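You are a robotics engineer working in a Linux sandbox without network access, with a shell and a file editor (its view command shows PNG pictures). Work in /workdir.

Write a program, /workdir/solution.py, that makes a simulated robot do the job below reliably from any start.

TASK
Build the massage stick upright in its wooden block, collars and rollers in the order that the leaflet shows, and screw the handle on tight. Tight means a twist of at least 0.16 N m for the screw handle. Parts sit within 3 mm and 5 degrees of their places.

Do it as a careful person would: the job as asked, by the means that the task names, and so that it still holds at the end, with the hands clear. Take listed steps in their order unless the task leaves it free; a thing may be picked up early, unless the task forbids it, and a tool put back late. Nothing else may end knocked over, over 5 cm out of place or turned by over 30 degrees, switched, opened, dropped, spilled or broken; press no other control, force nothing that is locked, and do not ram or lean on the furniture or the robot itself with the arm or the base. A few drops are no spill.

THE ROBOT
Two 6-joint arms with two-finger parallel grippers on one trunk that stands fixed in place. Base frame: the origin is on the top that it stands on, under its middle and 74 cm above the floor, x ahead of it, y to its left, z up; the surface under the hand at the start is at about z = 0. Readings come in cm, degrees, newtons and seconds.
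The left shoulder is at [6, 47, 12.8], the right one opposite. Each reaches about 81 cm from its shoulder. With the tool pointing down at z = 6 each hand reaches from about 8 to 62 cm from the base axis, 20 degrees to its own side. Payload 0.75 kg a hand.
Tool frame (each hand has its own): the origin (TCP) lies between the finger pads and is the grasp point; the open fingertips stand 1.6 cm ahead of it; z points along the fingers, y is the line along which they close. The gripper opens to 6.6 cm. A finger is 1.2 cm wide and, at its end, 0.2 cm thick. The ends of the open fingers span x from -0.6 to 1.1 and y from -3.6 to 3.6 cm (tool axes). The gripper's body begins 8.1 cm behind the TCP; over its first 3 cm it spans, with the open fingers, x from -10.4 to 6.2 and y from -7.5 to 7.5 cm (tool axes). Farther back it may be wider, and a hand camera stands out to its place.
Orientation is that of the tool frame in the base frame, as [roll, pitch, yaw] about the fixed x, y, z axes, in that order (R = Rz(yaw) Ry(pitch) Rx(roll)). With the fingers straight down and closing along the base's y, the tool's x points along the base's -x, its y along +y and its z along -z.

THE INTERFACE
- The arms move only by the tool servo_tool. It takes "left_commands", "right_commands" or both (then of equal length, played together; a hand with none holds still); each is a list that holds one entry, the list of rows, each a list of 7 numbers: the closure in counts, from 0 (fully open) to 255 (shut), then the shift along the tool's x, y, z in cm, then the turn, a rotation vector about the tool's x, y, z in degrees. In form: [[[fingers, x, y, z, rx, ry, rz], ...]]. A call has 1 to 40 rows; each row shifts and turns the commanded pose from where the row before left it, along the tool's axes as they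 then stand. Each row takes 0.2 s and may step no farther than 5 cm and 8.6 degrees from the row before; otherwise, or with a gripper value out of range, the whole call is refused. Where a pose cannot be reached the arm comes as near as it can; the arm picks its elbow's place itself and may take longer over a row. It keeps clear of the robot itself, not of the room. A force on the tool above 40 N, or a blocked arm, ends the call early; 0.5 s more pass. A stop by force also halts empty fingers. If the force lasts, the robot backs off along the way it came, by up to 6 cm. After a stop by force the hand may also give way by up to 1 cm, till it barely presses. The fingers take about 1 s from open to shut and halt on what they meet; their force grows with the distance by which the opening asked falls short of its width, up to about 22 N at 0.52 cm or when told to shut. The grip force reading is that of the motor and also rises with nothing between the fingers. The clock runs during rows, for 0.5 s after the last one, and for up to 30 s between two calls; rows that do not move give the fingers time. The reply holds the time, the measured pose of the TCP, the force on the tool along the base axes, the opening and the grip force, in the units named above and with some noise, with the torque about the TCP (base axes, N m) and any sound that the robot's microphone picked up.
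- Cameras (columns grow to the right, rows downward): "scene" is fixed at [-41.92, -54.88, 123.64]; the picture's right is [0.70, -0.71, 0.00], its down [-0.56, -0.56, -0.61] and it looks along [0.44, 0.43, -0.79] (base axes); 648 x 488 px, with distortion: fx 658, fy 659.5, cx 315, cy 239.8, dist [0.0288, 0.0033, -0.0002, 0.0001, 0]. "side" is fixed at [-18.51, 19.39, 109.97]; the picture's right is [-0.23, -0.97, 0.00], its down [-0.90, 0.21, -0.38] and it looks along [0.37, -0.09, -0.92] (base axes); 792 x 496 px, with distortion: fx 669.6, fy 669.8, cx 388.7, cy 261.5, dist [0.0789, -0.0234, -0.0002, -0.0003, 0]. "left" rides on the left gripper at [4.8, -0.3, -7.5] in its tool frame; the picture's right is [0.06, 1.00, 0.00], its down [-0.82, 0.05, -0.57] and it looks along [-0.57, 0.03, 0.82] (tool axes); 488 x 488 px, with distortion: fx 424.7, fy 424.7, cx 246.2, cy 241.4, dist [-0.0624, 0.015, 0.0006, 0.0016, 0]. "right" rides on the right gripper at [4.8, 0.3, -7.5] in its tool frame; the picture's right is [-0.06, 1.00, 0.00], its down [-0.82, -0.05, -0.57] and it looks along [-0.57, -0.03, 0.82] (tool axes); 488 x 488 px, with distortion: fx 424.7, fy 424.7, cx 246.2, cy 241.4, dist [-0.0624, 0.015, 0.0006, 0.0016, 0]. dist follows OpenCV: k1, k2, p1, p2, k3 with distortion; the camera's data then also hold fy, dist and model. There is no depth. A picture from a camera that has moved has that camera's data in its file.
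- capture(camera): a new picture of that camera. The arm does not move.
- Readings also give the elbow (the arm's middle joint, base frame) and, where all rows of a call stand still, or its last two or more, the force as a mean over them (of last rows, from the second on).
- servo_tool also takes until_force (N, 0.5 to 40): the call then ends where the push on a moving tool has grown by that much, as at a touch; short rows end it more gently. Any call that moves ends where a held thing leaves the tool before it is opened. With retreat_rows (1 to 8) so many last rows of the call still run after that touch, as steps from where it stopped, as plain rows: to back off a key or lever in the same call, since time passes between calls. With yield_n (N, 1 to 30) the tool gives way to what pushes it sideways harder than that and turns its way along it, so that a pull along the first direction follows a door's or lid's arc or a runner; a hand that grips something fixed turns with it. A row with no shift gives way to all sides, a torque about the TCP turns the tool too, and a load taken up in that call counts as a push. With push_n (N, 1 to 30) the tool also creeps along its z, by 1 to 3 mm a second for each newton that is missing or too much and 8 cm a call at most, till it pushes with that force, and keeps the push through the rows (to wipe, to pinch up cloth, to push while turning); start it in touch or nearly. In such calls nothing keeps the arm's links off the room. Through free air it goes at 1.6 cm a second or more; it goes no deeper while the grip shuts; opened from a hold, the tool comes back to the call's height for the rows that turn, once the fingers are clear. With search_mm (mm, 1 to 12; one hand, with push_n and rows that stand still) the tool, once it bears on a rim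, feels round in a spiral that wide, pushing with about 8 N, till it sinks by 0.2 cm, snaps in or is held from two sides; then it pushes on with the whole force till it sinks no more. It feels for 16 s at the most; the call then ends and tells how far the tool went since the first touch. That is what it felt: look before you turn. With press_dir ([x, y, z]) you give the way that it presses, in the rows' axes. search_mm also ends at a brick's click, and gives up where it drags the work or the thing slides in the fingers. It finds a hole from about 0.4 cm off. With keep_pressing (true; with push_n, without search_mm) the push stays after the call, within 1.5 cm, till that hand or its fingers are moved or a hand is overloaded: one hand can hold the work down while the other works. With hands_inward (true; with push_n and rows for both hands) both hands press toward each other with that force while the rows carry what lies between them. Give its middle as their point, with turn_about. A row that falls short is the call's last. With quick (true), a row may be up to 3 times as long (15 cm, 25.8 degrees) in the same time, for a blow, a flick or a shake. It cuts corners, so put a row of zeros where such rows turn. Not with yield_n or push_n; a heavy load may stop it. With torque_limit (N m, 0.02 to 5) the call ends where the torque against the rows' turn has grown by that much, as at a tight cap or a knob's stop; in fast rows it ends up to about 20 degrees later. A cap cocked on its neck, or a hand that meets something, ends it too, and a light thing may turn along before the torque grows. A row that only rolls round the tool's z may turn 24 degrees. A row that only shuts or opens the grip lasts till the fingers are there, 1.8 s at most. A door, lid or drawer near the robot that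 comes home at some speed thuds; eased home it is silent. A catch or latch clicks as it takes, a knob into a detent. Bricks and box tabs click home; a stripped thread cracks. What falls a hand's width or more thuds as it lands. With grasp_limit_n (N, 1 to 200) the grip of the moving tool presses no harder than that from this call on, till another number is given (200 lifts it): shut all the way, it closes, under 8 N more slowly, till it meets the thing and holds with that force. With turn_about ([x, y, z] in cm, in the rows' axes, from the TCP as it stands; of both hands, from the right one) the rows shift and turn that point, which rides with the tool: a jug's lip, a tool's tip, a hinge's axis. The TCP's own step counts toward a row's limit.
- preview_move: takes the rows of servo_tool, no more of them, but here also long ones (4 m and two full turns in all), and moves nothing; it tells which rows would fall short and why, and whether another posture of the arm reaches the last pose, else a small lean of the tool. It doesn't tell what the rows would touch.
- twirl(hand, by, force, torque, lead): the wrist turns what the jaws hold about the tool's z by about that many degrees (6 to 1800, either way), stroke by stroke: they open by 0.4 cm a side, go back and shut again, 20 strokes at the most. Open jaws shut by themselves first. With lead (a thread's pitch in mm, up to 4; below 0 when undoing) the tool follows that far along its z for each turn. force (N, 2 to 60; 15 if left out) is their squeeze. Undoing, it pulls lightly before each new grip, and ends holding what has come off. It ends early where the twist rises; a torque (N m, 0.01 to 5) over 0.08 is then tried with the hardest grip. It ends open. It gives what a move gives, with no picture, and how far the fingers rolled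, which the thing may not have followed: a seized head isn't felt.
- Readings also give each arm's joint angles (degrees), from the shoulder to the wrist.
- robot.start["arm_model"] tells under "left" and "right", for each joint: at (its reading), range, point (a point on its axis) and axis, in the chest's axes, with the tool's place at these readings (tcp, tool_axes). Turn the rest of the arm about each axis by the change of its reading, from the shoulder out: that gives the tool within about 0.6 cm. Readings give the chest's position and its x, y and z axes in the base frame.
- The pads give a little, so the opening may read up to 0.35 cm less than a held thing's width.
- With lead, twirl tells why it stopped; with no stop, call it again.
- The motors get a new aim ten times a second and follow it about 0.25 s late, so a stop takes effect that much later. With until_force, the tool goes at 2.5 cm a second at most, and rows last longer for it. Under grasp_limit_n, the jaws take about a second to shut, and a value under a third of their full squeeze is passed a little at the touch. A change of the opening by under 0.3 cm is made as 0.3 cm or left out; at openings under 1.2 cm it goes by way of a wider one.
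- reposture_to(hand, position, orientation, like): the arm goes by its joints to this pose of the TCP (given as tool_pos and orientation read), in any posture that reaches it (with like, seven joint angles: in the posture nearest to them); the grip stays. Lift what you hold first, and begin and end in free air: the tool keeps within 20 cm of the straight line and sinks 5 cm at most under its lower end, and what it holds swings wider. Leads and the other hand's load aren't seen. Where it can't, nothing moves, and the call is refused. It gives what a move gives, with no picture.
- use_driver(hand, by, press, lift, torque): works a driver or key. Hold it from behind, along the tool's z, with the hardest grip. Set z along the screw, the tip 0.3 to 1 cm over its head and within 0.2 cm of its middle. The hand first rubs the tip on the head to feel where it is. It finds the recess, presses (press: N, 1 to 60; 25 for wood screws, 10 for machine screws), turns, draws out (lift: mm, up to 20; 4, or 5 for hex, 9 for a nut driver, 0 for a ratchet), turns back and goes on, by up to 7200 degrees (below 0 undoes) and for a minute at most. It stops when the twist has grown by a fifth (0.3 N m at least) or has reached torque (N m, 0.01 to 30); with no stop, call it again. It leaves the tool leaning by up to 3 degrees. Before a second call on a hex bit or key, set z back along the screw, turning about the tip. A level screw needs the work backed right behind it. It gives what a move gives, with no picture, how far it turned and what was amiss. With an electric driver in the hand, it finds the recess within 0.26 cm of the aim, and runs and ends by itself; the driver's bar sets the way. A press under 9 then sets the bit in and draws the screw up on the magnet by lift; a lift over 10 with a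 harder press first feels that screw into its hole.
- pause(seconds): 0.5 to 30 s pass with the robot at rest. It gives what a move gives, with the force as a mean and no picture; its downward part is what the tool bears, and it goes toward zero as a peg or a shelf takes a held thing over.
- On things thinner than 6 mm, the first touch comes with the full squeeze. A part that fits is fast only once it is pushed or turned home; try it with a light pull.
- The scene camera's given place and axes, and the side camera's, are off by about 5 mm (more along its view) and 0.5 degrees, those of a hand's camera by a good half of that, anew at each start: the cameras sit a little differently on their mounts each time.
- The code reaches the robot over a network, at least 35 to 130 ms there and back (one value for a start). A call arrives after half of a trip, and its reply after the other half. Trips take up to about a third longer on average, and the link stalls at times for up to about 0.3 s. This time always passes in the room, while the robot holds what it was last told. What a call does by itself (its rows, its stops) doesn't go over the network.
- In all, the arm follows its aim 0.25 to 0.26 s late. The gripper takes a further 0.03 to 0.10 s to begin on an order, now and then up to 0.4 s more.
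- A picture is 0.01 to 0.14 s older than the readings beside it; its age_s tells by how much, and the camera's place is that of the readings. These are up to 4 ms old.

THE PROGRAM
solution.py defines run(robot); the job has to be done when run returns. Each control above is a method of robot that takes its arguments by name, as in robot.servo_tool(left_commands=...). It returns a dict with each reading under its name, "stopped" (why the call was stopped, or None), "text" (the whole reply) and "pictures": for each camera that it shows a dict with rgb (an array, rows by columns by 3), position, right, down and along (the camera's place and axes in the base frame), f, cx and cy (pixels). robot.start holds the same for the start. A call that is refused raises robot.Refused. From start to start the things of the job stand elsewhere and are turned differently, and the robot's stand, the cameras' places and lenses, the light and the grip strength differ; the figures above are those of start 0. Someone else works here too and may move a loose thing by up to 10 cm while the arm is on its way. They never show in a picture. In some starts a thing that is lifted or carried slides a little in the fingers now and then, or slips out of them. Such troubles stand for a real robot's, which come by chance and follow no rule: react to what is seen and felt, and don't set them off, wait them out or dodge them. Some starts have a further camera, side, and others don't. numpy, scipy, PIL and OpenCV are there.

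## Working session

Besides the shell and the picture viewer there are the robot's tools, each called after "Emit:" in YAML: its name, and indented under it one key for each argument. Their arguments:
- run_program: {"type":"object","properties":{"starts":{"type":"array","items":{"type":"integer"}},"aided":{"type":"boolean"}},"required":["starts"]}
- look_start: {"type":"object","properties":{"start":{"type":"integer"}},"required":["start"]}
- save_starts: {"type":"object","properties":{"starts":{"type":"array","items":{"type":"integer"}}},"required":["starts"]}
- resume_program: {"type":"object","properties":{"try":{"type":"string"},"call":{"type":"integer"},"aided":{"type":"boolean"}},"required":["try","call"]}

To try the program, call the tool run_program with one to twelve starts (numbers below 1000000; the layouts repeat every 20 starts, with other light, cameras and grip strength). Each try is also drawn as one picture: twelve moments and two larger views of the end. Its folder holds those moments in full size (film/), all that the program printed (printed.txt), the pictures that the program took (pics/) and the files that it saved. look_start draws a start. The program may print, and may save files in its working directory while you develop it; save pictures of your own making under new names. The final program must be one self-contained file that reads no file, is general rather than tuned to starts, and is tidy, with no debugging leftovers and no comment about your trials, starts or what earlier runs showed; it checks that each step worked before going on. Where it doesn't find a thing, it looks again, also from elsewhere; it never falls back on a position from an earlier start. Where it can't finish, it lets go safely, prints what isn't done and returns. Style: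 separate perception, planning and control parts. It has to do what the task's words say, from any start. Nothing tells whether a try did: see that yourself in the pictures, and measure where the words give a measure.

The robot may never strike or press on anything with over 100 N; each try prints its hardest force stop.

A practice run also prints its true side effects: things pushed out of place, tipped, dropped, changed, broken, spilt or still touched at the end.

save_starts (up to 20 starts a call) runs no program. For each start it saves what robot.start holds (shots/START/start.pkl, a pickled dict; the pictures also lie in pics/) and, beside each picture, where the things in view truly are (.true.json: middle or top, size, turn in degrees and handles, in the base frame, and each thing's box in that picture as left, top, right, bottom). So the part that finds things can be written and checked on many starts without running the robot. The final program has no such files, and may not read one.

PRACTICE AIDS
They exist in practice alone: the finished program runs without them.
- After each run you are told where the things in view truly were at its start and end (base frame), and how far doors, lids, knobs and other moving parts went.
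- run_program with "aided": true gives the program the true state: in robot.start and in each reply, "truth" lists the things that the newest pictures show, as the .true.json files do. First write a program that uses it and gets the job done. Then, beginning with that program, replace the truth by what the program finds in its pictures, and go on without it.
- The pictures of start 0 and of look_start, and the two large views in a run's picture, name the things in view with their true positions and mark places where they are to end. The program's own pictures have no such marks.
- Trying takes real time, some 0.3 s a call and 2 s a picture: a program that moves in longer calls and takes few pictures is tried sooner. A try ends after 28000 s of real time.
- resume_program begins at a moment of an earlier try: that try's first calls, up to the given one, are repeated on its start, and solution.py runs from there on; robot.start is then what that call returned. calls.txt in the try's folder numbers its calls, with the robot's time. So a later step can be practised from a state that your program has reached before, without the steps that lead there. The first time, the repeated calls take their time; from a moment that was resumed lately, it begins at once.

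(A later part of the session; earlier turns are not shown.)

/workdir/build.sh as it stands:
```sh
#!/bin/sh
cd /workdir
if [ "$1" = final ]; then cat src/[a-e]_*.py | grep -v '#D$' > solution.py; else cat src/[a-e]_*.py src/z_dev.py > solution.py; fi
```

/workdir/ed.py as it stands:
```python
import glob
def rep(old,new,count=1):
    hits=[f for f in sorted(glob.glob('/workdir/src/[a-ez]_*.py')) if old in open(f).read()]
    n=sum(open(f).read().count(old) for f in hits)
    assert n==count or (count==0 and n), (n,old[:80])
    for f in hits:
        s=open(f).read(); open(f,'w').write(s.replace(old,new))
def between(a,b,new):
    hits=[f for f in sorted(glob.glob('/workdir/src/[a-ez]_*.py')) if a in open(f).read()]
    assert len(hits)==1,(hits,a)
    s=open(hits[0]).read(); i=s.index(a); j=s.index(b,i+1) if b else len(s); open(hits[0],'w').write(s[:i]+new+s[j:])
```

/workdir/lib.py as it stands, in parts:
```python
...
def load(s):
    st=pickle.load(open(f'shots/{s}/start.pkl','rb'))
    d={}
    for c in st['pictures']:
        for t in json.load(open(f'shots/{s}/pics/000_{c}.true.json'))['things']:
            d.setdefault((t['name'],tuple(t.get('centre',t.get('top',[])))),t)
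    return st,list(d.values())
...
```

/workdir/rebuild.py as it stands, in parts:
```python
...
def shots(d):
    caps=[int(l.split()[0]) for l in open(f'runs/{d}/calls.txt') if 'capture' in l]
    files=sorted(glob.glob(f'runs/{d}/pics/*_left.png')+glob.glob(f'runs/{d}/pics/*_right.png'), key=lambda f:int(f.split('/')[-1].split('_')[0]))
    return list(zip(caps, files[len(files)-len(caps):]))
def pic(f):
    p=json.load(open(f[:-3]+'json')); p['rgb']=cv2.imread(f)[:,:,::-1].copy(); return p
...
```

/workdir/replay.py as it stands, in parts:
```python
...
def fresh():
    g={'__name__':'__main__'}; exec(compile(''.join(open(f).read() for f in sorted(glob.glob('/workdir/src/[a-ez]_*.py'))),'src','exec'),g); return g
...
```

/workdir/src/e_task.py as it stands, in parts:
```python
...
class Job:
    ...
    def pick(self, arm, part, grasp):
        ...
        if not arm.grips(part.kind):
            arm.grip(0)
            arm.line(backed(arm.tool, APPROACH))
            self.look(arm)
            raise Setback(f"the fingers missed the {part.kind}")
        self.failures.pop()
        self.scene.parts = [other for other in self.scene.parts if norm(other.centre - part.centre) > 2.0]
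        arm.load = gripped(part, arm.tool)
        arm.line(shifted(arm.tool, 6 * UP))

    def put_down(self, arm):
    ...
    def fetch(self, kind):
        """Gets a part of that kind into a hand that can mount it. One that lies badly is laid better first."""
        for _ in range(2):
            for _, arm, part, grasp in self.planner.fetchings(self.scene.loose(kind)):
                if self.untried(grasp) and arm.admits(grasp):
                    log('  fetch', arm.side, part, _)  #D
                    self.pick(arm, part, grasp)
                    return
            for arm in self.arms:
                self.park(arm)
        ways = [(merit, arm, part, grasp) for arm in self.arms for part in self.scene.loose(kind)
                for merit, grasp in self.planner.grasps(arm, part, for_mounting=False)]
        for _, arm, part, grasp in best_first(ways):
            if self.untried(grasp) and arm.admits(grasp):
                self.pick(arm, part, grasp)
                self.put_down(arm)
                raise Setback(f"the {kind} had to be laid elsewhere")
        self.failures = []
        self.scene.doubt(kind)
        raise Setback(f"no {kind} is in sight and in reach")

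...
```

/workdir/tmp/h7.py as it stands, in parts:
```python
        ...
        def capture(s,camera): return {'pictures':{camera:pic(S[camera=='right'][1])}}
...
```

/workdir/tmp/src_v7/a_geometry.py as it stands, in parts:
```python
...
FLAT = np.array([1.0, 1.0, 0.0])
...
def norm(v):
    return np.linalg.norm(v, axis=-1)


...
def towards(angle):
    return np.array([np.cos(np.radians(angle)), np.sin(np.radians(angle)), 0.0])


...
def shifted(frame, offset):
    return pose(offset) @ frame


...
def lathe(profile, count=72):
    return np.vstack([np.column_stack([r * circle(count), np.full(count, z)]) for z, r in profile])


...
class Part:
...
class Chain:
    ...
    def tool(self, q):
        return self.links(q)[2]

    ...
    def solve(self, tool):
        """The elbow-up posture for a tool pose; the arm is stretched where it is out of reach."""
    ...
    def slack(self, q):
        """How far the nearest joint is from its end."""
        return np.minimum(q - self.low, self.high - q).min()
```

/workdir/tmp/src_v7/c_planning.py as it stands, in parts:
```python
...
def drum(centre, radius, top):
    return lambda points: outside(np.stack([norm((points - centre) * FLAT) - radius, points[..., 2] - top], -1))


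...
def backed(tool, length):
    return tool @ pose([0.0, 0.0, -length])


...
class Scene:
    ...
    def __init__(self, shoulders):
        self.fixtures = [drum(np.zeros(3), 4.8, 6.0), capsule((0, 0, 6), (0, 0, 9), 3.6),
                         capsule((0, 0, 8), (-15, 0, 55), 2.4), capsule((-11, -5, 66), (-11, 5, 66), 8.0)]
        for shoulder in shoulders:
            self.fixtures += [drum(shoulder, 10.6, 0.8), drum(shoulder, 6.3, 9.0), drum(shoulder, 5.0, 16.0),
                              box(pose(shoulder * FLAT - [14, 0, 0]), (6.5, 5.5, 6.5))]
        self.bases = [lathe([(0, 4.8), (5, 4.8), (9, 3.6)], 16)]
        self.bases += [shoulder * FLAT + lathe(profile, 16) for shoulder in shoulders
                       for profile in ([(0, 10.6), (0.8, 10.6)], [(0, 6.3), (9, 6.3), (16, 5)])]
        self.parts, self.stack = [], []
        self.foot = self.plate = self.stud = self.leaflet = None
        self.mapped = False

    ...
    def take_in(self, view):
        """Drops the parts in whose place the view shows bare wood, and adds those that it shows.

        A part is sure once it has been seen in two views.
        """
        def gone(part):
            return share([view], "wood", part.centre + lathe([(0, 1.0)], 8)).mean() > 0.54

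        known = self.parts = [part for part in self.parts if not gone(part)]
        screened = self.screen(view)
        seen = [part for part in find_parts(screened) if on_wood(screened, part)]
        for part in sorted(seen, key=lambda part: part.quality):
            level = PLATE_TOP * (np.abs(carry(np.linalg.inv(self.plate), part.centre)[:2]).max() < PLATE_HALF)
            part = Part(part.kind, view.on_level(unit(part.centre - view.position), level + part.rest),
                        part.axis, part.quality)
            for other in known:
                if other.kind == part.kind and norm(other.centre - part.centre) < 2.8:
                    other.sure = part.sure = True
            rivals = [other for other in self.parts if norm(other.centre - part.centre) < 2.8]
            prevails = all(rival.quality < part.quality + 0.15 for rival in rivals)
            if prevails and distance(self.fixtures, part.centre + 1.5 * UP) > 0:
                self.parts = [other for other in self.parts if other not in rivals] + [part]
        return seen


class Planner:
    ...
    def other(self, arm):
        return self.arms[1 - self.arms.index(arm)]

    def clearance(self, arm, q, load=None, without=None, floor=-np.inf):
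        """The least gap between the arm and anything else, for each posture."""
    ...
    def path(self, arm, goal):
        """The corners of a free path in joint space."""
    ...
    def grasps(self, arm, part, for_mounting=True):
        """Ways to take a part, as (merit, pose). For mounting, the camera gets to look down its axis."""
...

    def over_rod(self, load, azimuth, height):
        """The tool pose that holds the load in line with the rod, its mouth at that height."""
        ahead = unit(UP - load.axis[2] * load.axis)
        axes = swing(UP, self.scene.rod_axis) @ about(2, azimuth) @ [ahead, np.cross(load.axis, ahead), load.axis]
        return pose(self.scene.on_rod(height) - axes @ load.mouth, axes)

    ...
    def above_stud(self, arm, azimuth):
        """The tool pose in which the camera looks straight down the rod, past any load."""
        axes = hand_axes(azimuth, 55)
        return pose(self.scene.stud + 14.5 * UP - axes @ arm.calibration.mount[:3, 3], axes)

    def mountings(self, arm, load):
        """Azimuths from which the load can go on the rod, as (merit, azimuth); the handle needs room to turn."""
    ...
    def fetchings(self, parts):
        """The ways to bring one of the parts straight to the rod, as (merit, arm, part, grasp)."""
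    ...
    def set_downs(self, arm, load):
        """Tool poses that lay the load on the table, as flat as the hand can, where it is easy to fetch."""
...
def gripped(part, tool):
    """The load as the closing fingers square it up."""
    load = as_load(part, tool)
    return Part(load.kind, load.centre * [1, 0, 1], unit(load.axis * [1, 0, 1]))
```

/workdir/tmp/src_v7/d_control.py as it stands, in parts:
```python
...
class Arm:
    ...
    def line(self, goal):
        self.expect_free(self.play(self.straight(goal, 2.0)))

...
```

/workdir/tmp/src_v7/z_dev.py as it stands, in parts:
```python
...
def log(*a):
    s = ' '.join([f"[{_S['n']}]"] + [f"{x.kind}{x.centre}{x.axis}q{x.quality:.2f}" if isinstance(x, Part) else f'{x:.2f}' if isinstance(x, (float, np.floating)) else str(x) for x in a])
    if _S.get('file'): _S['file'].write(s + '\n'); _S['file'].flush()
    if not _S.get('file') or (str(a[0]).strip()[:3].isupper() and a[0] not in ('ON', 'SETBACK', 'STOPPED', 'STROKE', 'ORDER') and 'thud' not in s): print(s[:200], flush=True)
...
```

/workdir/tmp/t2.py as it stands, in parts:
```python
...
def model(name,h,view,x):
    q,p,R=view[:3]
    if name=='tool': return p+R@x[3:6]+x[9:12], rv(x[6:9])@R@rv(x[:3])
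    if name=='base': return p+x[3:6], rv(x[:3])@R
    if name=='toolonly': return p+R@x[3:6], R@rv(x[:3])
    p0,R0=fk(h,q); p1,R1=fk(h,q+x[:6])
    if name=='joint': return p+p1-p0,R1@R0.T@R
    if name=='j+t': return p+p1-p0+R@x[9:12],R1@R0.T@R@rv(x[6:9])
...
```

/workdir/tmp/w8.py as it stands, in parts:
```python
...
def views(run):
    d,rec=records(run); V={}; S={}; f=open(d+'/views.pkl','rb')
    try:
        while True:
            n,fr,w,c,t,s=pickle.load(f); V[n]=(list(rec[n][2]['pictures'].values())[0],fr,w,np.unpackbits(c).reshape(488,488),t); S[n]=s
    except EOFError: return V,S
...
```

View /workdir/runs/034_start76/film.png

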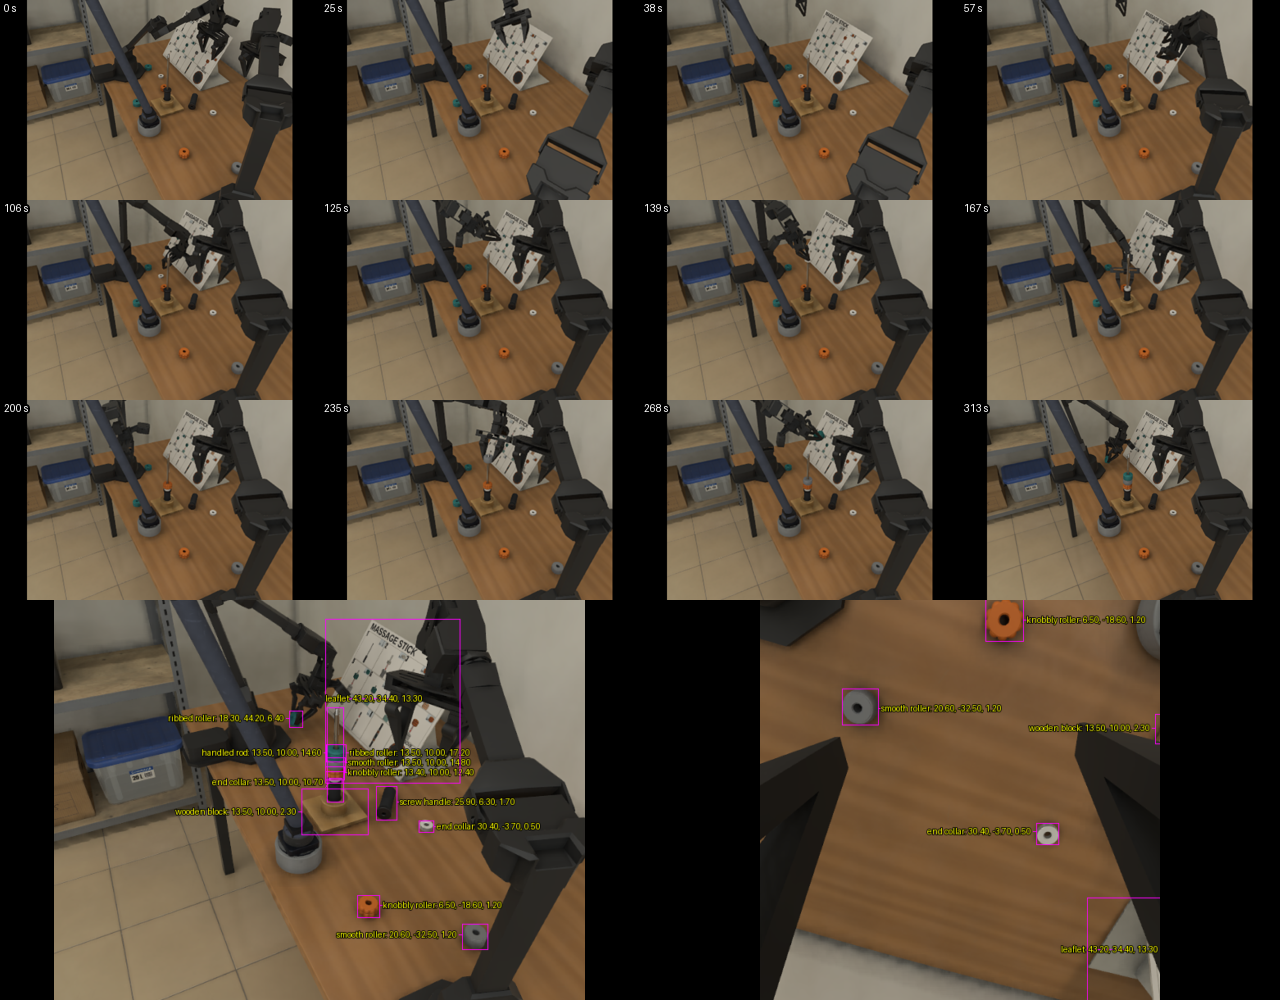

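```bash
cd /workdir && cat > solution.py <<'E'
import numpy as np
OUT, UP = np.array([-0.9, 0, -0.44]), np.array([0.44, -0.04, -0.9])
def run(robot):
    def go(v, n=2):
        o = robot.servo_tool(left_commands=[[[255, *map(float, v / n), 0, 0, 0]] * n])
        p = np.array(o['left_tool_pos'])
        print(p, o['left_force'], [(round(float(np.hypot(t['centre'][0] - 6, t['centre'][1] - 47)), 2), t['centre'][2], t.get('tilt')) for t in o.get('truth') or [] if t.get('centre') and np.linalg.norm(p - t['centre']) < 5])
    go(0.8 * UP + 2.7 * OUT, 4)
    for k in range(5):
        go(2.5 * UP); go(4.5 * UP, 3); robot.capture(camera='left'); go(-7 * UP, 5); go(-0.5 * OUT); print()
E
```

```text
(no output)
```

Emit:
resume_program:
  try: "033_start76"
  call: 209
  aided: true

```text
start 76: the program ran to its end; ended at 332 s after 26 calls; force stops 0; side effects: ms ribbed1 is still touched; picture: runs/035_start76/film.png
truly, at the start (base frame, cm): end collar middle [30.4, -3.7, 0.5], turned 39.0 degrees; knobbly roller middle [18.1, 22.1, 1.2], turned 100.0 degrees; smooth roller middle [20.6, -32.5, 1.2], turned -42.0 degrees; ribbed roller middle [18.4, 44.1, 1.2], turned -131.0 degrees; ribbed roller middle [0.9, 16.9, 1.2], turned -43.0 degrees; smooth roller middle [5.5, 28.5, 1.2], turned 35.0 degrees; knobbly roller middle [6.5, -18.6, 1.2], turned -131.0 degrees; end collar middle [21.7, 33.7, 0.5], turned -49.0 degrees; screw handle middle [25.9, 6.3, 1.7], turned 49.0 degrees; handled rod middle [13.5, 10.0, 14.6], turned -90.0 degrees; wooden block middle [13.5, 10.0, 2.3], turned -90.0 degrees; leaflet middle [43.2, 34.4, 13.3], turned -89.0 degrees
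truly, at the end (base frame, cm): end collar middle [30.4, -3.7, 0.5], turned 39.0 degrees; knobbly roller middle [13.4, 10.0, 12.4], turned 120.0 degrees; smooth roller middle [20.6, -32.5, 1.2], turned -42.0 degrees; ribbed roller middle [18.6, 44.1, 1.7], turned -131.0 degrees; ribbed roller middle [13.5, 10.0, 17.2], turned -78.0 degrees; smooth roller middle [13.5, 10.0, 14.8], turned 100.0 degrees; knobbly roller middle [6.5, -18.6, 1.2], turned -131.0 degrees; end collar middle [13.5, 10.0, 10.7], turned 169.0 degrees; screw handle middle [25.9, 6.3, 1.7], turned 49.0 degrees; leaflet middle [43.2, 34.4, 13.3], turned -89.0 degrees; wooden block middle [13.5, 10.0, 2.3], turned -90.0 degrees; handled rod middle [13.5, 10.0, 14.6], turned -90.0 degrees
[21.12 43.34  2.24] [-2.8, 0.1, 0.0] [(14.97, 1.8, 0)]
[21.02 43.36  4.45] [0.5, 0.2, -1.5] [(14.87, 4.0, 1)]
[21.01 43.32  8.93] [-0.2, -0.2, -2.5] [(14.87, 8.5, 1)]
[21.51 43.28  2.44] [0.3, 0.5, 1.8] [(15.38, 2.0, 0)]
[21.04 43.38  2.2 ] [2.0, -0.6, -0.8] [(14.87, 1.8, 1)]

[20.47 43.43  4.45] [0.4, -0.1, -2.2] [(14.36, 4.0, 1)]
[20.6  43.28  9.06] [-0.1, 0.3, -2.6] [(14.48, 8.6, 1)]
[21.18 43.24  2.39] [0.8, 0.6, 1.1] [(15.09, 2.0, 0)]
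[20.63 43.4   2.23] [1.8, -0.1, -0.7] [(14.46, 1.8, 1)]

[20.1  43.49  4.37] [-0.7, -1.5, -2.7] [(13.95, 3.9, 1)]
[20.09 43.48  8.91] [-0.1, 0.0, -2.6] [(13.95, 8.5, 1)]
[20.68 43.49  2.35] [1.5, -0.1, 1.0] [(14.56, 2.0, 0)]
[20.1  43.62  2.15] [2.4, -1.2, -1.4] [(13.93, 1.8, 1)]

[19.64 43.68  4.31] [-0.2, -0.5, -2.3] [(13.42, 3.9, 1)]
[19.61 43.58  8.81] [0.0, -0.4, -1.7] [(13.44, 8.4, 1)]
[20.12 43.58  2.41] [0.4, -0.6, 1.6] [(13.95, 2.0, 0)]
[19.62 43.72  2.17] [2.1, -0.8, -0.7] [(13.42, 1.8, 1)]

[19.12 43.81  4.5 ] [0.3, -0.1, -3.5] [(12.91, 4.1, 1)]
[19.1  43.74  8.92] [1.4, 0.3, -3.1] [(12.91, 8.5, 0)]
[19.83 43.58  2.39] [0.1, -0.4, 1.5] [(13.66, 2.0, 1)]
[19.14 43.71  2.07] [1.4, -0.4, -0.3] [(12.93, 1.7, 0)]
```

```bash
cd /workdir && cat > solution.py <<'E'
import numpy as np
OUT, UP = np.array([-0.9, 0, -0.44]), np.array([0.44, -0.04, -0.9])
def run(robot):
    def go(v, n=2):
        o = robot.servo_tool(left_commands=[[[255, *map(float, v / n), 0, 0, 0]] * n])
        p = np.array(o['left_tool_pos'])
        T = [(t['centre'], t.get('tilt')) for t in o.get('truth') or [] if t.get('centre') and np.linalg.norm(p - t['centre']) < 5]
        print(o['left_force'], T, 'short' in o['text'])
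        return o, T[0][0]
    o, c = go(1.3 * UP + 1.0 * OUT, 4)
    for k in range(5):
        for _ in range(5):
            o, c = go(-0.6 * OUT)
            if o['left_force'][0] > 5: break
        robot.capture(camera='left')
        go((19.3 - c[0]) * OUT); o, c = go(2 * UP); print()
E
```

```text
(no output)
```

Emit:
resume_program:
  try: "033_start76"
  call: 209
  aided: true

```text
start 76: the program ran to its end; ended at 329 s after 27 calls; force stops 0; side effects: ms ribbed1 is still touched; picture: runs/036_start76/film.png
truly, at the start (base frame, cm): end collar middle [30.4, -3.7, 0.5], turned 39.0 degrees; knobbly roller middle [18.1, 22.1, 1.2], turned 100.0 degrees; smooth roller middle [20.6, -32.5, 1.2], turned -42.0 degrees; ribbed roller middle [18.4, 44.1, 1.2], turned -131.0 degrees; ribbed roller middle [0.9, 16.9, 1.2], turned -43.0 degrees; smooth roller middle [5.5, 28.5, 1.2], turned 35.0 degrees; knobbly roller middle [6.5, -18.6, 1.2], turned -131.0 degrees; end collar middle [21.7, 33.7, 0.5], turned -49.0 degrees; screw handle middle [25.9, 6.3, 1.7], turned 49.0 degrees; handled rod middle [13.5, 10.0, 14.6], turned -90.0 degrees; wooden block middle [13.5, 10.0, 2.3], turned -90.0 degrees; leaflet middle [43.2, 34.4, 13.3], turned -89.0 degrees
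truly, at the end (base frame, cm): end collar middle [30.4, -3.7, 0.5], turned 39.0 degrees; knobbly roller middle [13.4, 10.0, 12.4], turned 120.0 degrees; smooth roller middle [20.6, -32.5, 1.2], turned -42.0 degrees; ribbed roller middle [18.8, 43.9, 11.9], turned -127.0 degrees; ribbed roller middle [13.5, 10.0, 17.2], turned -78.0 degrees; smooth roller middle [13.5, 10.0, 14.8], turned 100.0 degrees; knobbly roller middle [6.5, -18.6, 1.2], turned -131.0 degrees; end collar middle [13.5, 10.0, 10.7], turned 169.0 degrees; screw handle middle [25.9, 6.3, 1.7], turned 49.0 degrees; leaflet middle [43.2, 34.4, 13.3], turned -89.0 degrees; handled rod middle [13.5, 10.0, 14.6], turned -90.0 degrees; wooden block middle [13.5, 10.0, 2.3], turned -90.0 degrees
[-0.6, 0.0, -2.6] [([18.8, 44.1, 2.1], 1)] False
[1.7, -0.6, -0.4] [([18.8, 44.1, 2.3], 1)] False
[7.5, 0.2, -6.5] [([18.3, 44.2, 2.3], 0)] False
[-2.8, 0.8, 0.3] [([18.8, 44.1, 2.4], 0)] False
[0.7, 0.5, -2.4] [([18.7, 44.1, 4.1], 1)] False

[4.9, -0.5, -1.7] [([18.6, 44.1, 4.3], 1)] False
[12.0, -0.8, -2.0] [([18.5, 44.1, 4.4], 0)] False
[1.6, -0.8, 0.8] [([18.6, 44.0, 4.3], 1)] False
[3.4, -0.5, -4.4] [([18.6, 44.1, 6.1], 0)] False

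[9.3, -2.8, -3.9] [([18.5, 44.1, 6.3], 1)] False
[-0.6, 0.2, -0.7] [([18.6, 44.1, 6.2], 1)] False
[4.4, -0.2, -4.9] [([18.6, 44.1, 8.1], 1)] False

[5.6, -1.6, -3.1] [([18.6, 44.1, 8.2], 1)] False
[-0.8, 1.1, -1.4] [([18.6, 44.1, 8.2], 1)] False
[0.0, 0.4, -3.1] [([18.5, 44.1, 9.9], 1)] False

[2.6, 0.6, 0.4] [([18.5, 44.1, 10.2], 1)] False
[2.8, -0.6, -0.9] [([17.9, 44.2, 10.2], 1)] False
[1.7, -0.3, -0.5] [([17.2, 44.4, 10.4], 1)] False
[2.3, 0.0, -0.8] [([16.6, 44.4, 10.4], 1)] False
[2.7, -0.3, -0.9] [([16.1, 44.5, 10.4], 1)] False
[-2.6, 1.3, -0.4] [([18.6, 43.9, 10.1], 1)] False
[-0.9, -0.5, -3.2] [([18.8, 43.9, 11.9], 1)] False
```

```bash
cd /workdir && python3 - <<'E'
from ed import *
rep('''[drum(shoulder, 10.6, 0.8), drum(shoulder, 6.3, 9.0), drum(shoulder, 5.0, 16.0),''','''[drum(shoulder, 10.9, 8.5), drum(shoulder, 5.0, 16.0),''')
rep('''    def over_rod(self, load, azimuth, height):''','''    def lifting(self, arm):
        """Tool poses that take the load off the table, first away from anything that it would rub against."""
        tools = [shifted(arm.tool, way) for way in lathe([(1, 0), (1, 1.5)], 12)]
        room = self.clearance(arm, np.array([arm.chain.solve(tool) for tool in tools]), arm.load)
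        aside = tools[0 if room[0] > 1.0 else np.argmax(room)]
        log('    lifting', room[0], room.max(), aside[:3, 3] - arm.tool[:3, 3])  #D
        return aside, shifted(aside, 5 * UP)

    def over_rod(self, load, azimuth, height):''')
rep('''        arm.line(shifted(arm.tool, 6 * UP))
''','''        for tool in self.planner.lifting(arm):
            arm.line(tool)
''')
E
./build.sh; cat tmp/h7.py; cat rebuild.py; ls shots | head -50; ls tmp/*.py | tr '\n' ' '
```

```text
import sys,time; sys.path.insert(0,'/workdir')
from rebuild import *
from lib import load
np.set_printoptions(suppress=True,precision=1,linewidth=200)
G=fresh(); G['seen_view']=lambda v:None; G['log']=lambda *a:None; globals().update({k:G[k] for k in 'Part towards UP FLAT distance norm shifted gripped'.split()})
res=[]
for d in ('026_start56','026_start60','027_start63','027_start67'):
    D=pickle.load(open(f'tmp/det_{d}.pkl','rb')); st,T=load(d.split('start')[1]); S=shots(d)
    class R:
        start=st
        class Refused(Exception): pass
        def capture(s,camera): return {'pictures':{camera:pic(S[camera=='right'][1])}}
    j=G['Job'](R()); sc=j.scene; sc.foot=Part('foot',D['foot'],UP); sc.plate=D['plate']; sc.leaflet=D['leaflet']; sc.stud=D['foot']*FLAT+28*UP; sc.mapped=True
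    G['Arm'].posture=property(lambda s:s.q)
    parts=[Part(next(k for k in G['RINGS'] if k in t['name']),np.array(t['centre']),UP) for t in T if 'roller' in t['name'] or 'collar' in t['name']]
    for p in parts:
        for a in j.arms: a.q=np.array([-30*np.sign(a.chain.shoulder[1]),-22,85,0,100,0.])
        sc.parts=parts; _,a,_,g=j.planner.fetchings([p])[0]; sc.parts=[o for o in parts if o is not p]
        a.load=gripped(p,g); a.q=a.chain.solve(shifted(g,6*UP)); az=j.planner.mountings(a,a.load)[0][1]
        t=time.time(); c=j.planner.path(a,a.chain.solve(j.planner.above_stud(a,az))); t=time.time()-t
        P=np.array([q for x,y in zip(c,c[1:]) for q in a.rows(lambda t:x+t*(y-x),3.0,7.5)]); F=a.chain.tool(P)
        sl=np.degrees(np.arcsin(norm((F[:,:3,:3]@a.load.axis)*FLAT))); z=F[:,2,3]; m=(z>11)&(z<32)
        res.append((len(P),len(c),t,np.sum((z>12)&(sl>8)),sl[m].mean(),F[:,0,3][z>12].min())); a.load=None
        if len(sys.argv)>1 and len(res)%8==1: print(np.c_[F[:,:3,3],sl].T)
res=np.array(res); print('rows corners time risky-rows slant-on-rise xmin'); print(res.mean(0)); print(res.max(0))
"""Rebuilds the program's picture of the scene from the pictures of a try (no readings needed)."""
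import glob, json, pickle, sys, cv2, numpy as np
from replay import fresh
def shots(d):
    caps=[int(l.split()[0]) for l in open(f'runs/{d}/calls.txt') if 'capture' in l]
    files=sorted(glob.glob(f'runs/{d}/pics/*_left.png')+glob.glob(f'runs/{d}/pics/*_right.png'), key=lambda f:int(f.split('/')[-1].split('_')[0]))
    return list(zip(caps, files[len(files)-len(caps):]))
def pic(f):
    p=json.load(open(f[:-3]+'json')); p['rgb']=cv2.imread(f)[:,:,::-1].copy(); return p
def rebuild(d, G=None):
    G=G or fresh(); G['seen_view']=lambda v:None; G['log']=lambda *a:None
    st=pickle.load(open(f'shots/{d.split("start")[1]}/start.pkl','rb')); S=shots(d)
    class R:
        start=st
        class Refused(Exception): pass
        def capture(s,camera): return {'pictures':{camera:pic(S[camera=='right'][1])}}
    j=G['Job'](R()); calls=[l.split() for l in open(f'runs/{d}/calls.txt')]
    t=[float(c[1]) for c in calls]; end=next(k for k in range(40,len(t)) if t[k]-t[k-1]>9.5)
    arm=lambda f:j.arms['right' in f.split('/')[-1]]
    P=[(arm(f),pic(f)) for n,f in S[2:] if n<=end]
    j.calibrate(P); V=[a.view(p) for a,p in P]
    j.scene.leaflet=G['find_leaflet'](V,G['grid'](range(10,60,3),range(-51,52,3),range(120,241,10))); j.map_out(V)
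    return G,j,[(n,arm(f),f) for n,f in S if n>end]
def is_open(G,arm,p):
    v=arm.view(p); dark=(v.grey-v.cool)<0.65
    tips=np.array([G['carry'](v.tool,f[0]+[-.3,.25*s,-.8]) for f,s in zip(G['fingers'](6.6),(-1,1))])
    return G['sample'](dark,v.project(tips)).min()>.5, v
if __name__=='__main__':
    G,j,rest=rebuild(sys.argv[1]); show=lambda p:f'{p.kind}{p.centre.round(1)}{p.axis.round(1)}q{p.quality:.2f}'
    print(*map(show,j.scene.parts),sep='\n')
    for n,a,f in rest:
        if n>int(sys.argv[2]): break
        ok,v=is_open(G,a,pic(f))
        if not ok: continue
        old=list(j.scene.parts); j.scene.take_in(v); new=j.scene.parts
        for p in new:
            if not any(o.kind==p.kind and np.linalg.norm(o.centre-p.centre)<2 for o in old): print(n,'+',show(p))
        for p in old:
            if not any(o.kind==p.kind and np.linalg.norm(o.centre-p.centre)<2 for o in new): print(n,'-',show(p))
    print('END',*map(show,j.scene.parts),sep='\n')
0
1
10
11
12
13
14
15
16
17
18
19
2
3
4
5
56
58
59
6
60
61
62
63
64
65
66
67
68
7
8
9
tmp/col.py tmp/e1.py tmp/e2.py tmp/e3.py tmp/e4.py tmp/e5.py tmp/e6.py tmp/e7.py tmp/exp1.py tmp/exp2.py tmp/g1.py tmp/g2.py tmp/g3.py tmp/g4.py tmp/g5.py tmp/g6.py tmp/h1.py tmp/h2.py tmp/h3.py tmp/h4.py tmp/h5.py tmp/h6.py tmp/h7.py tmp/h8.py tmp/h9.py tmp/sol_023.py tmp/sol_027_final.py tmp/t1.py tmp/t2.py tmp/t3.py tmp/t4.py tmp/t5.py tmp/t6.py tmp/t7.py tmp/t8.py tmp/t9.py tmp/u1.py tmp/u2.py tmp/u3.py tmp/u4.py tmp/unused.py tmp/w1.py tmp/w2.py tmp/w3.py tmp/w4.py tmp/w5.py tmp/w6.py tmp/w7.py tmp/w8.py tmp/x1.py tmp/x2.py tmp/x3.py tmp/y1.py tmp/y2.py tmp/z1.py tmp/z2.py tmp/z3.py 
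```

```bash
cd /workdir && cat lib.py replay.py | head -70; grep -l "fetchings" tmp/*.py
```

```text
import json,pickle,cv2,numpy as np
def load(s):
    st=pickle.load(open(f'shots/{s}/start.pkl','rb'))
    d={}
    for c in st['pictures']:
        for t in json.load(open(f'shots/{s}/pics/000_{c}.true.json'))['things']:
            d.setdefault((t['name'],tuple(t.get('centre',t.get('top',[])))),t)
    return st,list(d.values())
def proj(p,X):
    X=np.asarray(X,float); d=X-np.array(p['position'])
    z=d@np.array(p['along']); x=d@np.array(p['right'])/z; y=d@np.array(p['down'])/z
    k1,k2,p1,p2,k3=p.get('dist',[0]*5); r=x*x+y*y; g=1+k1*r+k2*r*r+k3*r**3
    xd=x*g+2*p1*x*y+p2*(r+2*x*x); yd=y*g+p1*(r+2*y*y)+2*p2*x*y
    return np.stack([p['f']*xd+p['cx'],p.get('fy',p['f'])*yd+p['cy']],-1)
def tile(ims,n):
    h=max(i.shape[0] for i in ims); w=max(i.shape[1] for i in ims)
    r=(len(ims)+n-1)//n; o=np.zeros((r*h,n*w,3),np.uint8)
    for k,i in enumerate(ims): o[k//n*h:k//n*h+i.shape[0],k%n*w:k%n*w+i.shape[1]]=i
    return o
def dbg(v,z=1):
    im=cv2.resize(v.rgb[:,:,::-1].copy(),None,fx=z,fy=z,interpolation=cv2.INTER_CUBIC)
    for e,m in getattr(v,'dbg',[]):
        for p in m: cv2.circle(im,tuple(np.round((p+.5)*z-.5).astype(int)),1,(0,255,0),-1)
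        for p in e: cv2.circle(im,tuple(np.round((p+.5)*z-.5).astype(int)),1,(0,0,255),-1)
    return im
import sys,glob,pickle,os
def records(run):
    d=(glob.glob(f'/workdir/runs/{run}') or glob.glob(f'/workdir/runs/{run}_*'))[0]; f=open(d+'/rec.pkl','rb'); out=[]
    try:
        while True: out.append(pickle.load(f))
    except EOFError: return d,out
class Done(BaseException): pass
class Fake:
    class Refused(Exception): pass
    def __init__(s,rec,upto): s.start=rec[0]; s.rec=rec; s.k=0; s.upto=upto
    def __getattr__(s,name):
        def call(**kw):
            s.k+=1
            if s.k>=len(s.rec) or s.k>s.upto: raise Done
            if s.rec[s.k][0]!=name: print('DIVERGED',s.k,name); raise Done
            return s.rec[s.k][2]
        return call
def replay(run,upto=10**9,own=True,quiet=True):
    """own: with the run's own program. Returns its globals; g['VIEWS'][n] are (picture, frame, wood, clear, tool)"""
    d,rec=records(run); g={'__name__':'__main__'}
    exec(compile(open(d+'/solution.py' if own else '/workdir/solution.py').read(),'solution.py','exec'),g)
    os.makedirs('/workdir/tmp/replay',exist_ok=True); g['_S']['out']='/workdir/tmp/replay'
    if quiet: g['log']=lambda *a:None
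    g['VIEWS']={}; sv=g['seen_view']
    def seen(v):
        n=g['_S']['ids'][id(v.rgb)]; g['VIEWS'][n]=(list(rec[n][2]['pictures'].values())[0],v.frame,[a for a in g['JOB'].arms if a.side==rec[n][1]['camera']][0].wood,v.clear,v.tool)
        if not quiet: sv(v)
    g['seen_view']=seen
    init=g['Job'].__init__
    def i2(s,r): g['JOB']=s; init(s,r)
    g['Job'].__init__=i2; g['REC']=rec
    try: g['run'](Fake(rec,upto))
    except Done: pass
    return g
def fresh():
    g={'__name__':'__main__'}; exec(compile(''.join(open(f).read() for f in sorted(glob.glob('/workdir/src/[a-ez]_*.py'))),'src','exec'),g); return g
def view(G,g,n):
    p,f,w,c,t=g['VIEWS'][n]; v=G['View'](p,f,w); v.clear=c; v.tool=t; return v
if __name__=='__main__': replay(sys.argv[1],int(sys.argv[2]) if len(sys.argv)>2 else 10**9,False,False)
tmp/g4.py
tmp/g5.py
tmp/h5.py
tmp/h7.py
tmp/sol_023.py
tmp/sol_027_final.py
tmp/t6.py
```

```bash
cd /workdir && cat > tmp/k1.py <<'E'
"""Planner check with the scenes as the program saw them in earlier runs: old vs new base model."""
import sys,time; sys.path.insert(0,'/workdir')
from rebuild import *
from lib import load
np.set_printoptions(suppress=True,precision=1,linewidth=200)
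G=fresh(); G['seen_view']=lambda v:None; G['log']=lambda *a:None; globals().update({k:G[k] for k in 'Part towards UP FLAT distance norm shifted gripped backed heading'.split()})
st,T=load(56); S=shots('026_start56')
class R:
    start=st
    class Refused(Exception): pass
    def capture(s,camera): return {'pictures':{camera:pic(S[camera=='right'][1])}}
j=G['Job'](R()); sc=j.scene; G['Arm'].posture=property(lambda s:s.q)
def park():
    for a in j.arms: a.q=np.array([-30*np.sign(a.chain.shoulder[1]),-22,85,0,100,0.]); a.load=None
def scene_of(d):
    f=open(d+'/views.pkl','rb')
    try:
        while True:
            r=pickle.load(f); D=r[-1]
            if D.get('plate') is not None and len(D['parts'])>=9 and r[0]>44: return D
    except Exception: return None
def attempt(p,parts):
    park(); sc.parts=parts; F=j.planner.fetchings([p])
    if not F: return 'NO FETCH, other grasps %d'%sum(len(j.planner.grasps(a,p,False)) for a in j.arms)
    m,a,_,g=F[0]
    try:
        j.planner.path(a,a.chain.solve(backed(g,9)))
        sc.parts=[o for o in parts if o is not p]; a.load=gripped(p,g); a.q=a.chain.solve(g); L=j.planner.lifting(a); a.q=a.chain.solve(L[1])
        j.planner.path(a,a.chain.solve(j.planner.above_stud(a,j.planner.mountings(a,a.load)[0][1])))
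    except G['NoWay']: return 'NO WAY'
    return len(F),round(m,1),a.side,L[0][:3,3]-g[:3,3],round(a.chain.slack(a.q))
def setup(D):
    sc.foot=Part('foot',D['foot'],UP); sc.plate=D['plate']; sc.leaflet=D['leaflet']; sc.stud=D['foot']*FLAT+28*UP; sc.mapped=True
    return [Part(*p) for p in D['parts']]
if __name__=='__main__':
    seen=set()
    for d in sorted(glob.glob('runs/0[23]*_start*'),reverse=True):
        s=int(d.split('start')[1])
        if s>=1000 or s%20 in seen or not glob.glob(d+'/views.pkl'): continue
        D=scene_of(d)
        if D is None: continue
        seen.add(s%20); parts=setup(D)
        for p in parts:
            r=attempt(p,parts); dist=np.hypot(p.centre[0]-6,abs(p.centre[1])-47)
            if isinstance(r,str) or norm(r[3][:2])>.1 or dist<15: print(d,p.kind,p.centre,round(dist,1),r,flush=True)
    print(sorted(seen))
E
timeout 570 python3 tmp/k1.py
```

```text
runs/033_start79 collar [-3.53 35.91  0.5 ] 14.6 (19, 6.5, 'left', array([ 0., -0.,  1.]), 40)
runs/033_start78 collar [ 0.34 34.62  0.5 ] 13.6 (20, 6.2, 'left', array([-0.75, -1.3 ,  1.  ]), 41)
runs/033_start76 ribbed [18.14 44.06  1.2 ] 12.5 (2, 5.5, 'left', array([1.5, 0. , 1. ]), 39)
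runs/033_start75 ribbed [ 5.41 34.05  1.2 ] 13.0 (8, 5.9, 'left', array([-0. , -1.5,  1. ]), 40)
runs/033_start75 ribbed [  0.23 -34.67   1.2 ] 13.6 (12, 6.1, 'right', array([-0.75,  1.3 ,  1.  ]), 40)
runs/032_start71 handle [11.93 -8.    4.55] 39.4 NO FETCH, other grasps 64
runs/032_start71 handle [12.   -9.    1.65] 38.5 NO FETCH, other grasps 128
runs/028_start65 handle [ 10.31 -33.3    1.65] 14.4 NO FETCH, other grasps 100
runs/023_start47 smooth [  2.56 -32.83   1.2 ] 14.6 (11, 6.3, 'right', array([0., 0., 1.]), 40)
runs/023_start42 smooth [ 12.23 -36.01   1.2 ] 12.6 (4, 5.3, 'right', array([0.75, 1.3 , 1.  ]), 39)
runs/022_start43 ribbed [ 9.58 32.8   1.2 ] 14.6 (24, 6.6, 'left', array([-0.,  0.,  1.]), 40)
runs/022_start40 handle [ 13.4  -36.07   1.65] 13.2 NO FETCH, other grasps 85
[0, 1, 2, 3, 4, 5, 6, 7, 8, 9, 10, 11, 12, 13, 14, 15, 16, 17, 18, 19]
```

```bash
cd /workdir && for d in 028_start65 030_start65 031_start65 022_start40 032_start71 017_start20 017_start25 023_start45 022_start45; do [ -f runs/$d/log.txt ] && { echo == $d; grep -E "part handle|fetch .* handle|pick handle|load handle|SETBACK" runs/$d/log.txt | head -12 | cut -c1-170; }; done; ls runs | grep -E "start(5|25|45|65|0|20|40|60)$" | tr '\n' ' '; cat runs/026_start60/printed.txt runs/027_start65/printed.txt
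```

```text
== 028_start65
[44]   part handle[ 10.31 -33.3    1.65][ 1.    0.03 -0.  ]q0.84
[345]   fetch right handle[ 10.31 -33.3    1.65][ 1.    0.03 -0.  ]q0.84 2.92
[347]     pick handle[ 10.31 -33.32   1.69][ 1.    0.03 -0.  ]q0.91 [-0.05 -0.05  0.  ]
[349]     pick handle[ 10.34 -33.23   1.71][ 1.    0.02 -0.  ]q0.87 [0.   0.09 0.  ]
[357]     load handle[ 1.38 -0.02  0.72][ 0.87  0.   -0.5 ]q0.83 was [ 1.19 -0.    0.74] err[-0.68  0.02  0.03] tilt 93
[360]     load handle[ 1.31 -0.02  0.75][ 0.89 -0.   -0.46]q0.91 was [ 1.38 -0.02  0.72] err[ 0.15  0.12 -0.25] tilt 8
[367]     load handle[ 1.31 -0.02  0.77][ 0.88  0.   -0.47]q0.92 was [ 1.31 -0.02  0.75] err[ 0.02  0.1  -0.27] tilt 0
== 022_start40
[44]   part handle[ 13.4  -36.07   1.65][-0.98  0.19 -0.  ]q0.92
[377]     pick handle[ 12.82 -35.95   1.67][-0.98  0.19 -0.  ]q0.71 [-0.59  0.12  0.  ]
[379]     pick handle[ 13.41 -36.09   1.58][-0.98  0.2  -0.  ]q0.67 [ 0.63 -0.11  0.  ]
[400] SETBACK the handle had to be laid elsewhere
[401]   fetch right handle[29.   -6.    1.65][-0.5   0.87  0.  ]q1.00 6.28
[403]     pick handle[29.58 -6.14  1.53][-0.47  0.88  0.  ]q1.00 [ 0.52 -0.05  0.  ]
[407]     pick handle[29.52 -6.2   1.57][-0.47  0.88  0.  ]q0.99 [-0.04 -0.06  0.  ]
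[415]     load handle[ 1.29 -0.03  0.22][ 0.88  0.   -0.48]q0.96 was [ 1.2  -0.    0.11] err[-0.35 -0.3  -0.08] tilt 92
[417]     load handle[ 1.33 -0.03  0.2 ][ 0.88  0.01 -0.48]q0.96 was [ 1.29 -0.03  0.22] err[-0.19 -0.3  -0.09] tilt 7
[423]     load handle[ 1.3  -0.03  0.19][ 0.88  0.   -0.48]q1.00 was [ 1.33 -0.03  0.2 ] err[-0.21 -0.3  -0.1 ] tilt 1
[434] SETBACK the handle did not go onto the stud
[436]     load handle[ 1.31 -0.03  0.15][ 0.88  0.   -0.48]q0.97 was [ 1.3  -0.03  0.19] err[-0.24 -0.25 -0.07] tilt 1
== 032_start71
[44]   part handle[11.93 -8.    4.55][0. 0. 1.]q0.72 False
[44]   part handle[12.   -9.    1.65][-0.1 -1.  -0. ]q0.96 True
[67] SETBACK the left arm was stopped: stopped in row 19 (left hand): the held thing left the tool; the commanded pose is now the measured one
[78] SETBACK the collar is not on the rod
[190] SETBACK the ribbed is no longer where it was
[208] SETBACK the left arm was stopped: stopped in row 10 (left hand): the held thing left the tool; the commanded pose is now the measured one
[342] SETBACK the left arm was stopped: stopped in row 16 (left hand): the held thing left the tool; the commanded pose is now the measured one
[474] SETBACK no knobbly is in sight and in reach
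[619] SETBACK no knobbly is in sight and in reach
[749] SETBACK no knobbly is in sight and in reach
[864] SETBACK no knobbly is in sight and in reach
[989] SETBACK no knobbly is in sight and in reach
== 017_start20
[44]   part handle[ 13.52 -36.07   1.65][-0.98  0.19  0.  ]q0.97
== 017_start25
[44]   part handle[ 10.33 -33.26   1.65][ 1.    0.03 -0.  ]q0.83
[178]   part handle[ 10.77 -33.18   2.85][ 1.    0.01 -0.  ]q0.80
[178] SETBACK the smooth is not on the rod
== 022_start45
[44]   part handle[ 10.43 -33.25   1.65][ 1.    0.03 -0.  ]q0.83
[128] SETBACK the smooth is no longer where it was
[352]   fetch right handle[ 10.43 -33.25   1.65][ 1.    0.03 -0.  ]q0.83 3.53
[354]     pick handle[ 10.46 -33.27   1.69][ 1.    0.03 -0.  ]q0.93 [-0.   -0.04  0.  ]
[357]     pick handle[ 10.52 -33.24   1.64][ 1.    0.03 -0.  ]q0.76 [0.11 0.06 0.  ]
[365]     load handle[ 1.26 -0.04  0.67][ 0.87  0.01 -0.5 ]q0.75 was [ 1.22 -0.    0.65] err[-0.55  0.1  -0.  ] tilt 93
[368]     load handle[ 1.17 -0.04  0.64][ 0.89  0.   -0.46]q0.96 was [ 1.26 -0.04  0.67] err[ 0.35  0.08 -0.26] tilt 8
[375]     load handle[ 1.17 -0.04  0.64][ 0.89  0.   -0.46]q0.94 was [ 1.17 -0.04  0.64] err[ 0.19 -0.03 -0.19] tilt 1
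016_start20 016_start25 017_start20 017_start25 019_start0 020_start0 021_start0 022_start40 022_start45 026_start60 027_start65 028_start65 030_start65 031_start65 Built: collar, knobbly, smooth, ribbed, ribbed, smooth, knobbly, collar, handle. The handle is tight, at 0.21 N m.
Not done: there is no free way for the arm. On the rod: collar, knobbly, smooth, ribbed, ribbed, smooth, knobbly, collar. The handle is not tight.
```

```bash
cd /workdir && python3 - <<'E'
from ed import *
rep('drum(shoulder, 10.9, 8.5)','drum(shoulder, 10.6, 8.5)')
rep('''rivals = [other for other in self.parts if norm(other.centre - part.centre) < 2.8]''','''rivals = [other for other in self.parts if norm((other.centre - part.centre) * FLAT) < 2.8]''')
rep('tools[0 if room[0] > 1.0 else','tools[0 if room[0] > 1.3 else')
E
cat > tmp/k2.py <<'E'
import sys; sys.path.insert(0,'/workdir/tmp')
from k1 import *
for d in ('028_start65','022_start40','022_start45','017_start20'):
    D=scene_of('runs/'+d)
    if D is None: continue
    parts=setup(D); p=[p for p in parts if p.kind=='handle'][0]; park(); sc.parts=parts
    print(d,p.centre,attempt(p,parts)); park(); sc.parts=parts
    W=G['best_first']([(m,a,g) for a in j.arms for m,g in j.planner.grasps(a,p,False)])
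    for m,a,g in W[:3]:
        park(); sc.parts=[o for o in parts if o is not p]; a.load=gripped(p,g); a.q=a.chain.solve(g); L=j.planner.lifting(a); a.q=a.chain.solve(L[1]); t=time.time()
        sd=next(j.planner.set_downs(a,a.load),None)
        print('   ',round(m,1),a.side,g[:3,3],g[:3,2],a.load.centre,L[0][:3,3]-g[:3,3],sd is not None and sd[:3,3],round(time.time()-t,1), sd is not None and len(j.planner.path(a,a.chain.solve(shifted(sd,6*UP)))))
for kind,rs in (('collar',(11.8,12.2)),('smooth',(12.2,12.6))):
    for r in rs:
        out=[]
        for az in range(-130,91,20):
            p=Part(kind,np.array([6,47,G['HALF'][kind]])+r*towards(az),UP); x=attempt(p,[p]); out.append(x[0] if not isinstance(x,str) else x.replace('FETCH, other grasps',''))
        print(kind,r,out,flush=True)
E
timeout 570 python3 tmp/k2.py
```

```text
028_start65 [ 10.31 -33.3    1.65] (2, 1.7, 'right', array([1.5, 0. , 1. ]), 37)
    3.8 right [ 13.57 -33.21   2.02] [-0.5  -0.01 -0.87] [2.64 0.   1.95] [0.75 1.3  1.  ] [31.82 -4.63  2.17] 0.2 2
    3.2 right [ 13.46 -33.21   2.15] [-0.26 -0.01 -0.97] [2.91 0.   1.3 ] [0.75 1.3  1.  ] [30.58 -5.73  2.18] 0.2 2
    3.1 right [ 13.65 -33.21   1.86] [-0.71 -0.02 -0.71] [ 2.21 -0.    2.51] [1.3  0.75 1.  ] [31.83 -4.63  3.23] 0.2 2
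022_start40 [ 13.4  -36.07   1.65] NO FETCH, other grasps 110
    3.3 right [ 16.61 -36.68   2.02] [-0.49  0.09 -0.87] [2.64 0.   1.95] [0.75 1.3  1.  ] [23.   17.74  2.17] 0.3 3
    3.2 right [ 16.68 -36.69   1.86] [-0.69  0.13 -0.71] [2.21 0.   2.51] [0.75 1.3  1.  ] [23.   17.74  2.94] 0.3 4
    2.5 right [ 16.62 -36.6    2.01] [-0.52 -0.08 -0.85] [2.64 0.   1.95] [0.75 1.3  1.  ] [23.   17.74  2.17] 0.3 3
022_start45 [ 10.43 -33.25   1.65] (2, 1.7, 'right', array([1.5, 0. , 1. ]), 37)
    3.9 right [ 13.69 -33.16   2.02] [-0.5  -0.01 -0.87] [2.64 0.   1.95] [0.75 1.3  1.  ] [31.82 -4.63  2.17] 0.2 2
    3.3 right [ 13.57 -33.17   2.15] [-0.26 -0.01 -0.97] [2.91 0.   1.3 ] [0.75 1.3  1.  ] [30.58 -5.73  2.18] 0.2 2
    3.1 right [ 13.76 -33.16   1.86] [-0.71 -0.02 -0.71] [ 2.21 -0.    2.51] [1.3  0.75 1.  ] [31.83 -4.63  3.23] 0.2 2Traceback (most recent call last):
  File "/workdir/tmp/k2.py", line 4, in <module>
    D=scene_of('runs/'+d)
  File "/workdir/tmp/k1.py", line 16, in scene_of
    f=open(d+'/views.pkl','rb')
FileNotFoundError: [Errno 2] No such file or directory: 'runs/017_start20/views.pkl'
```

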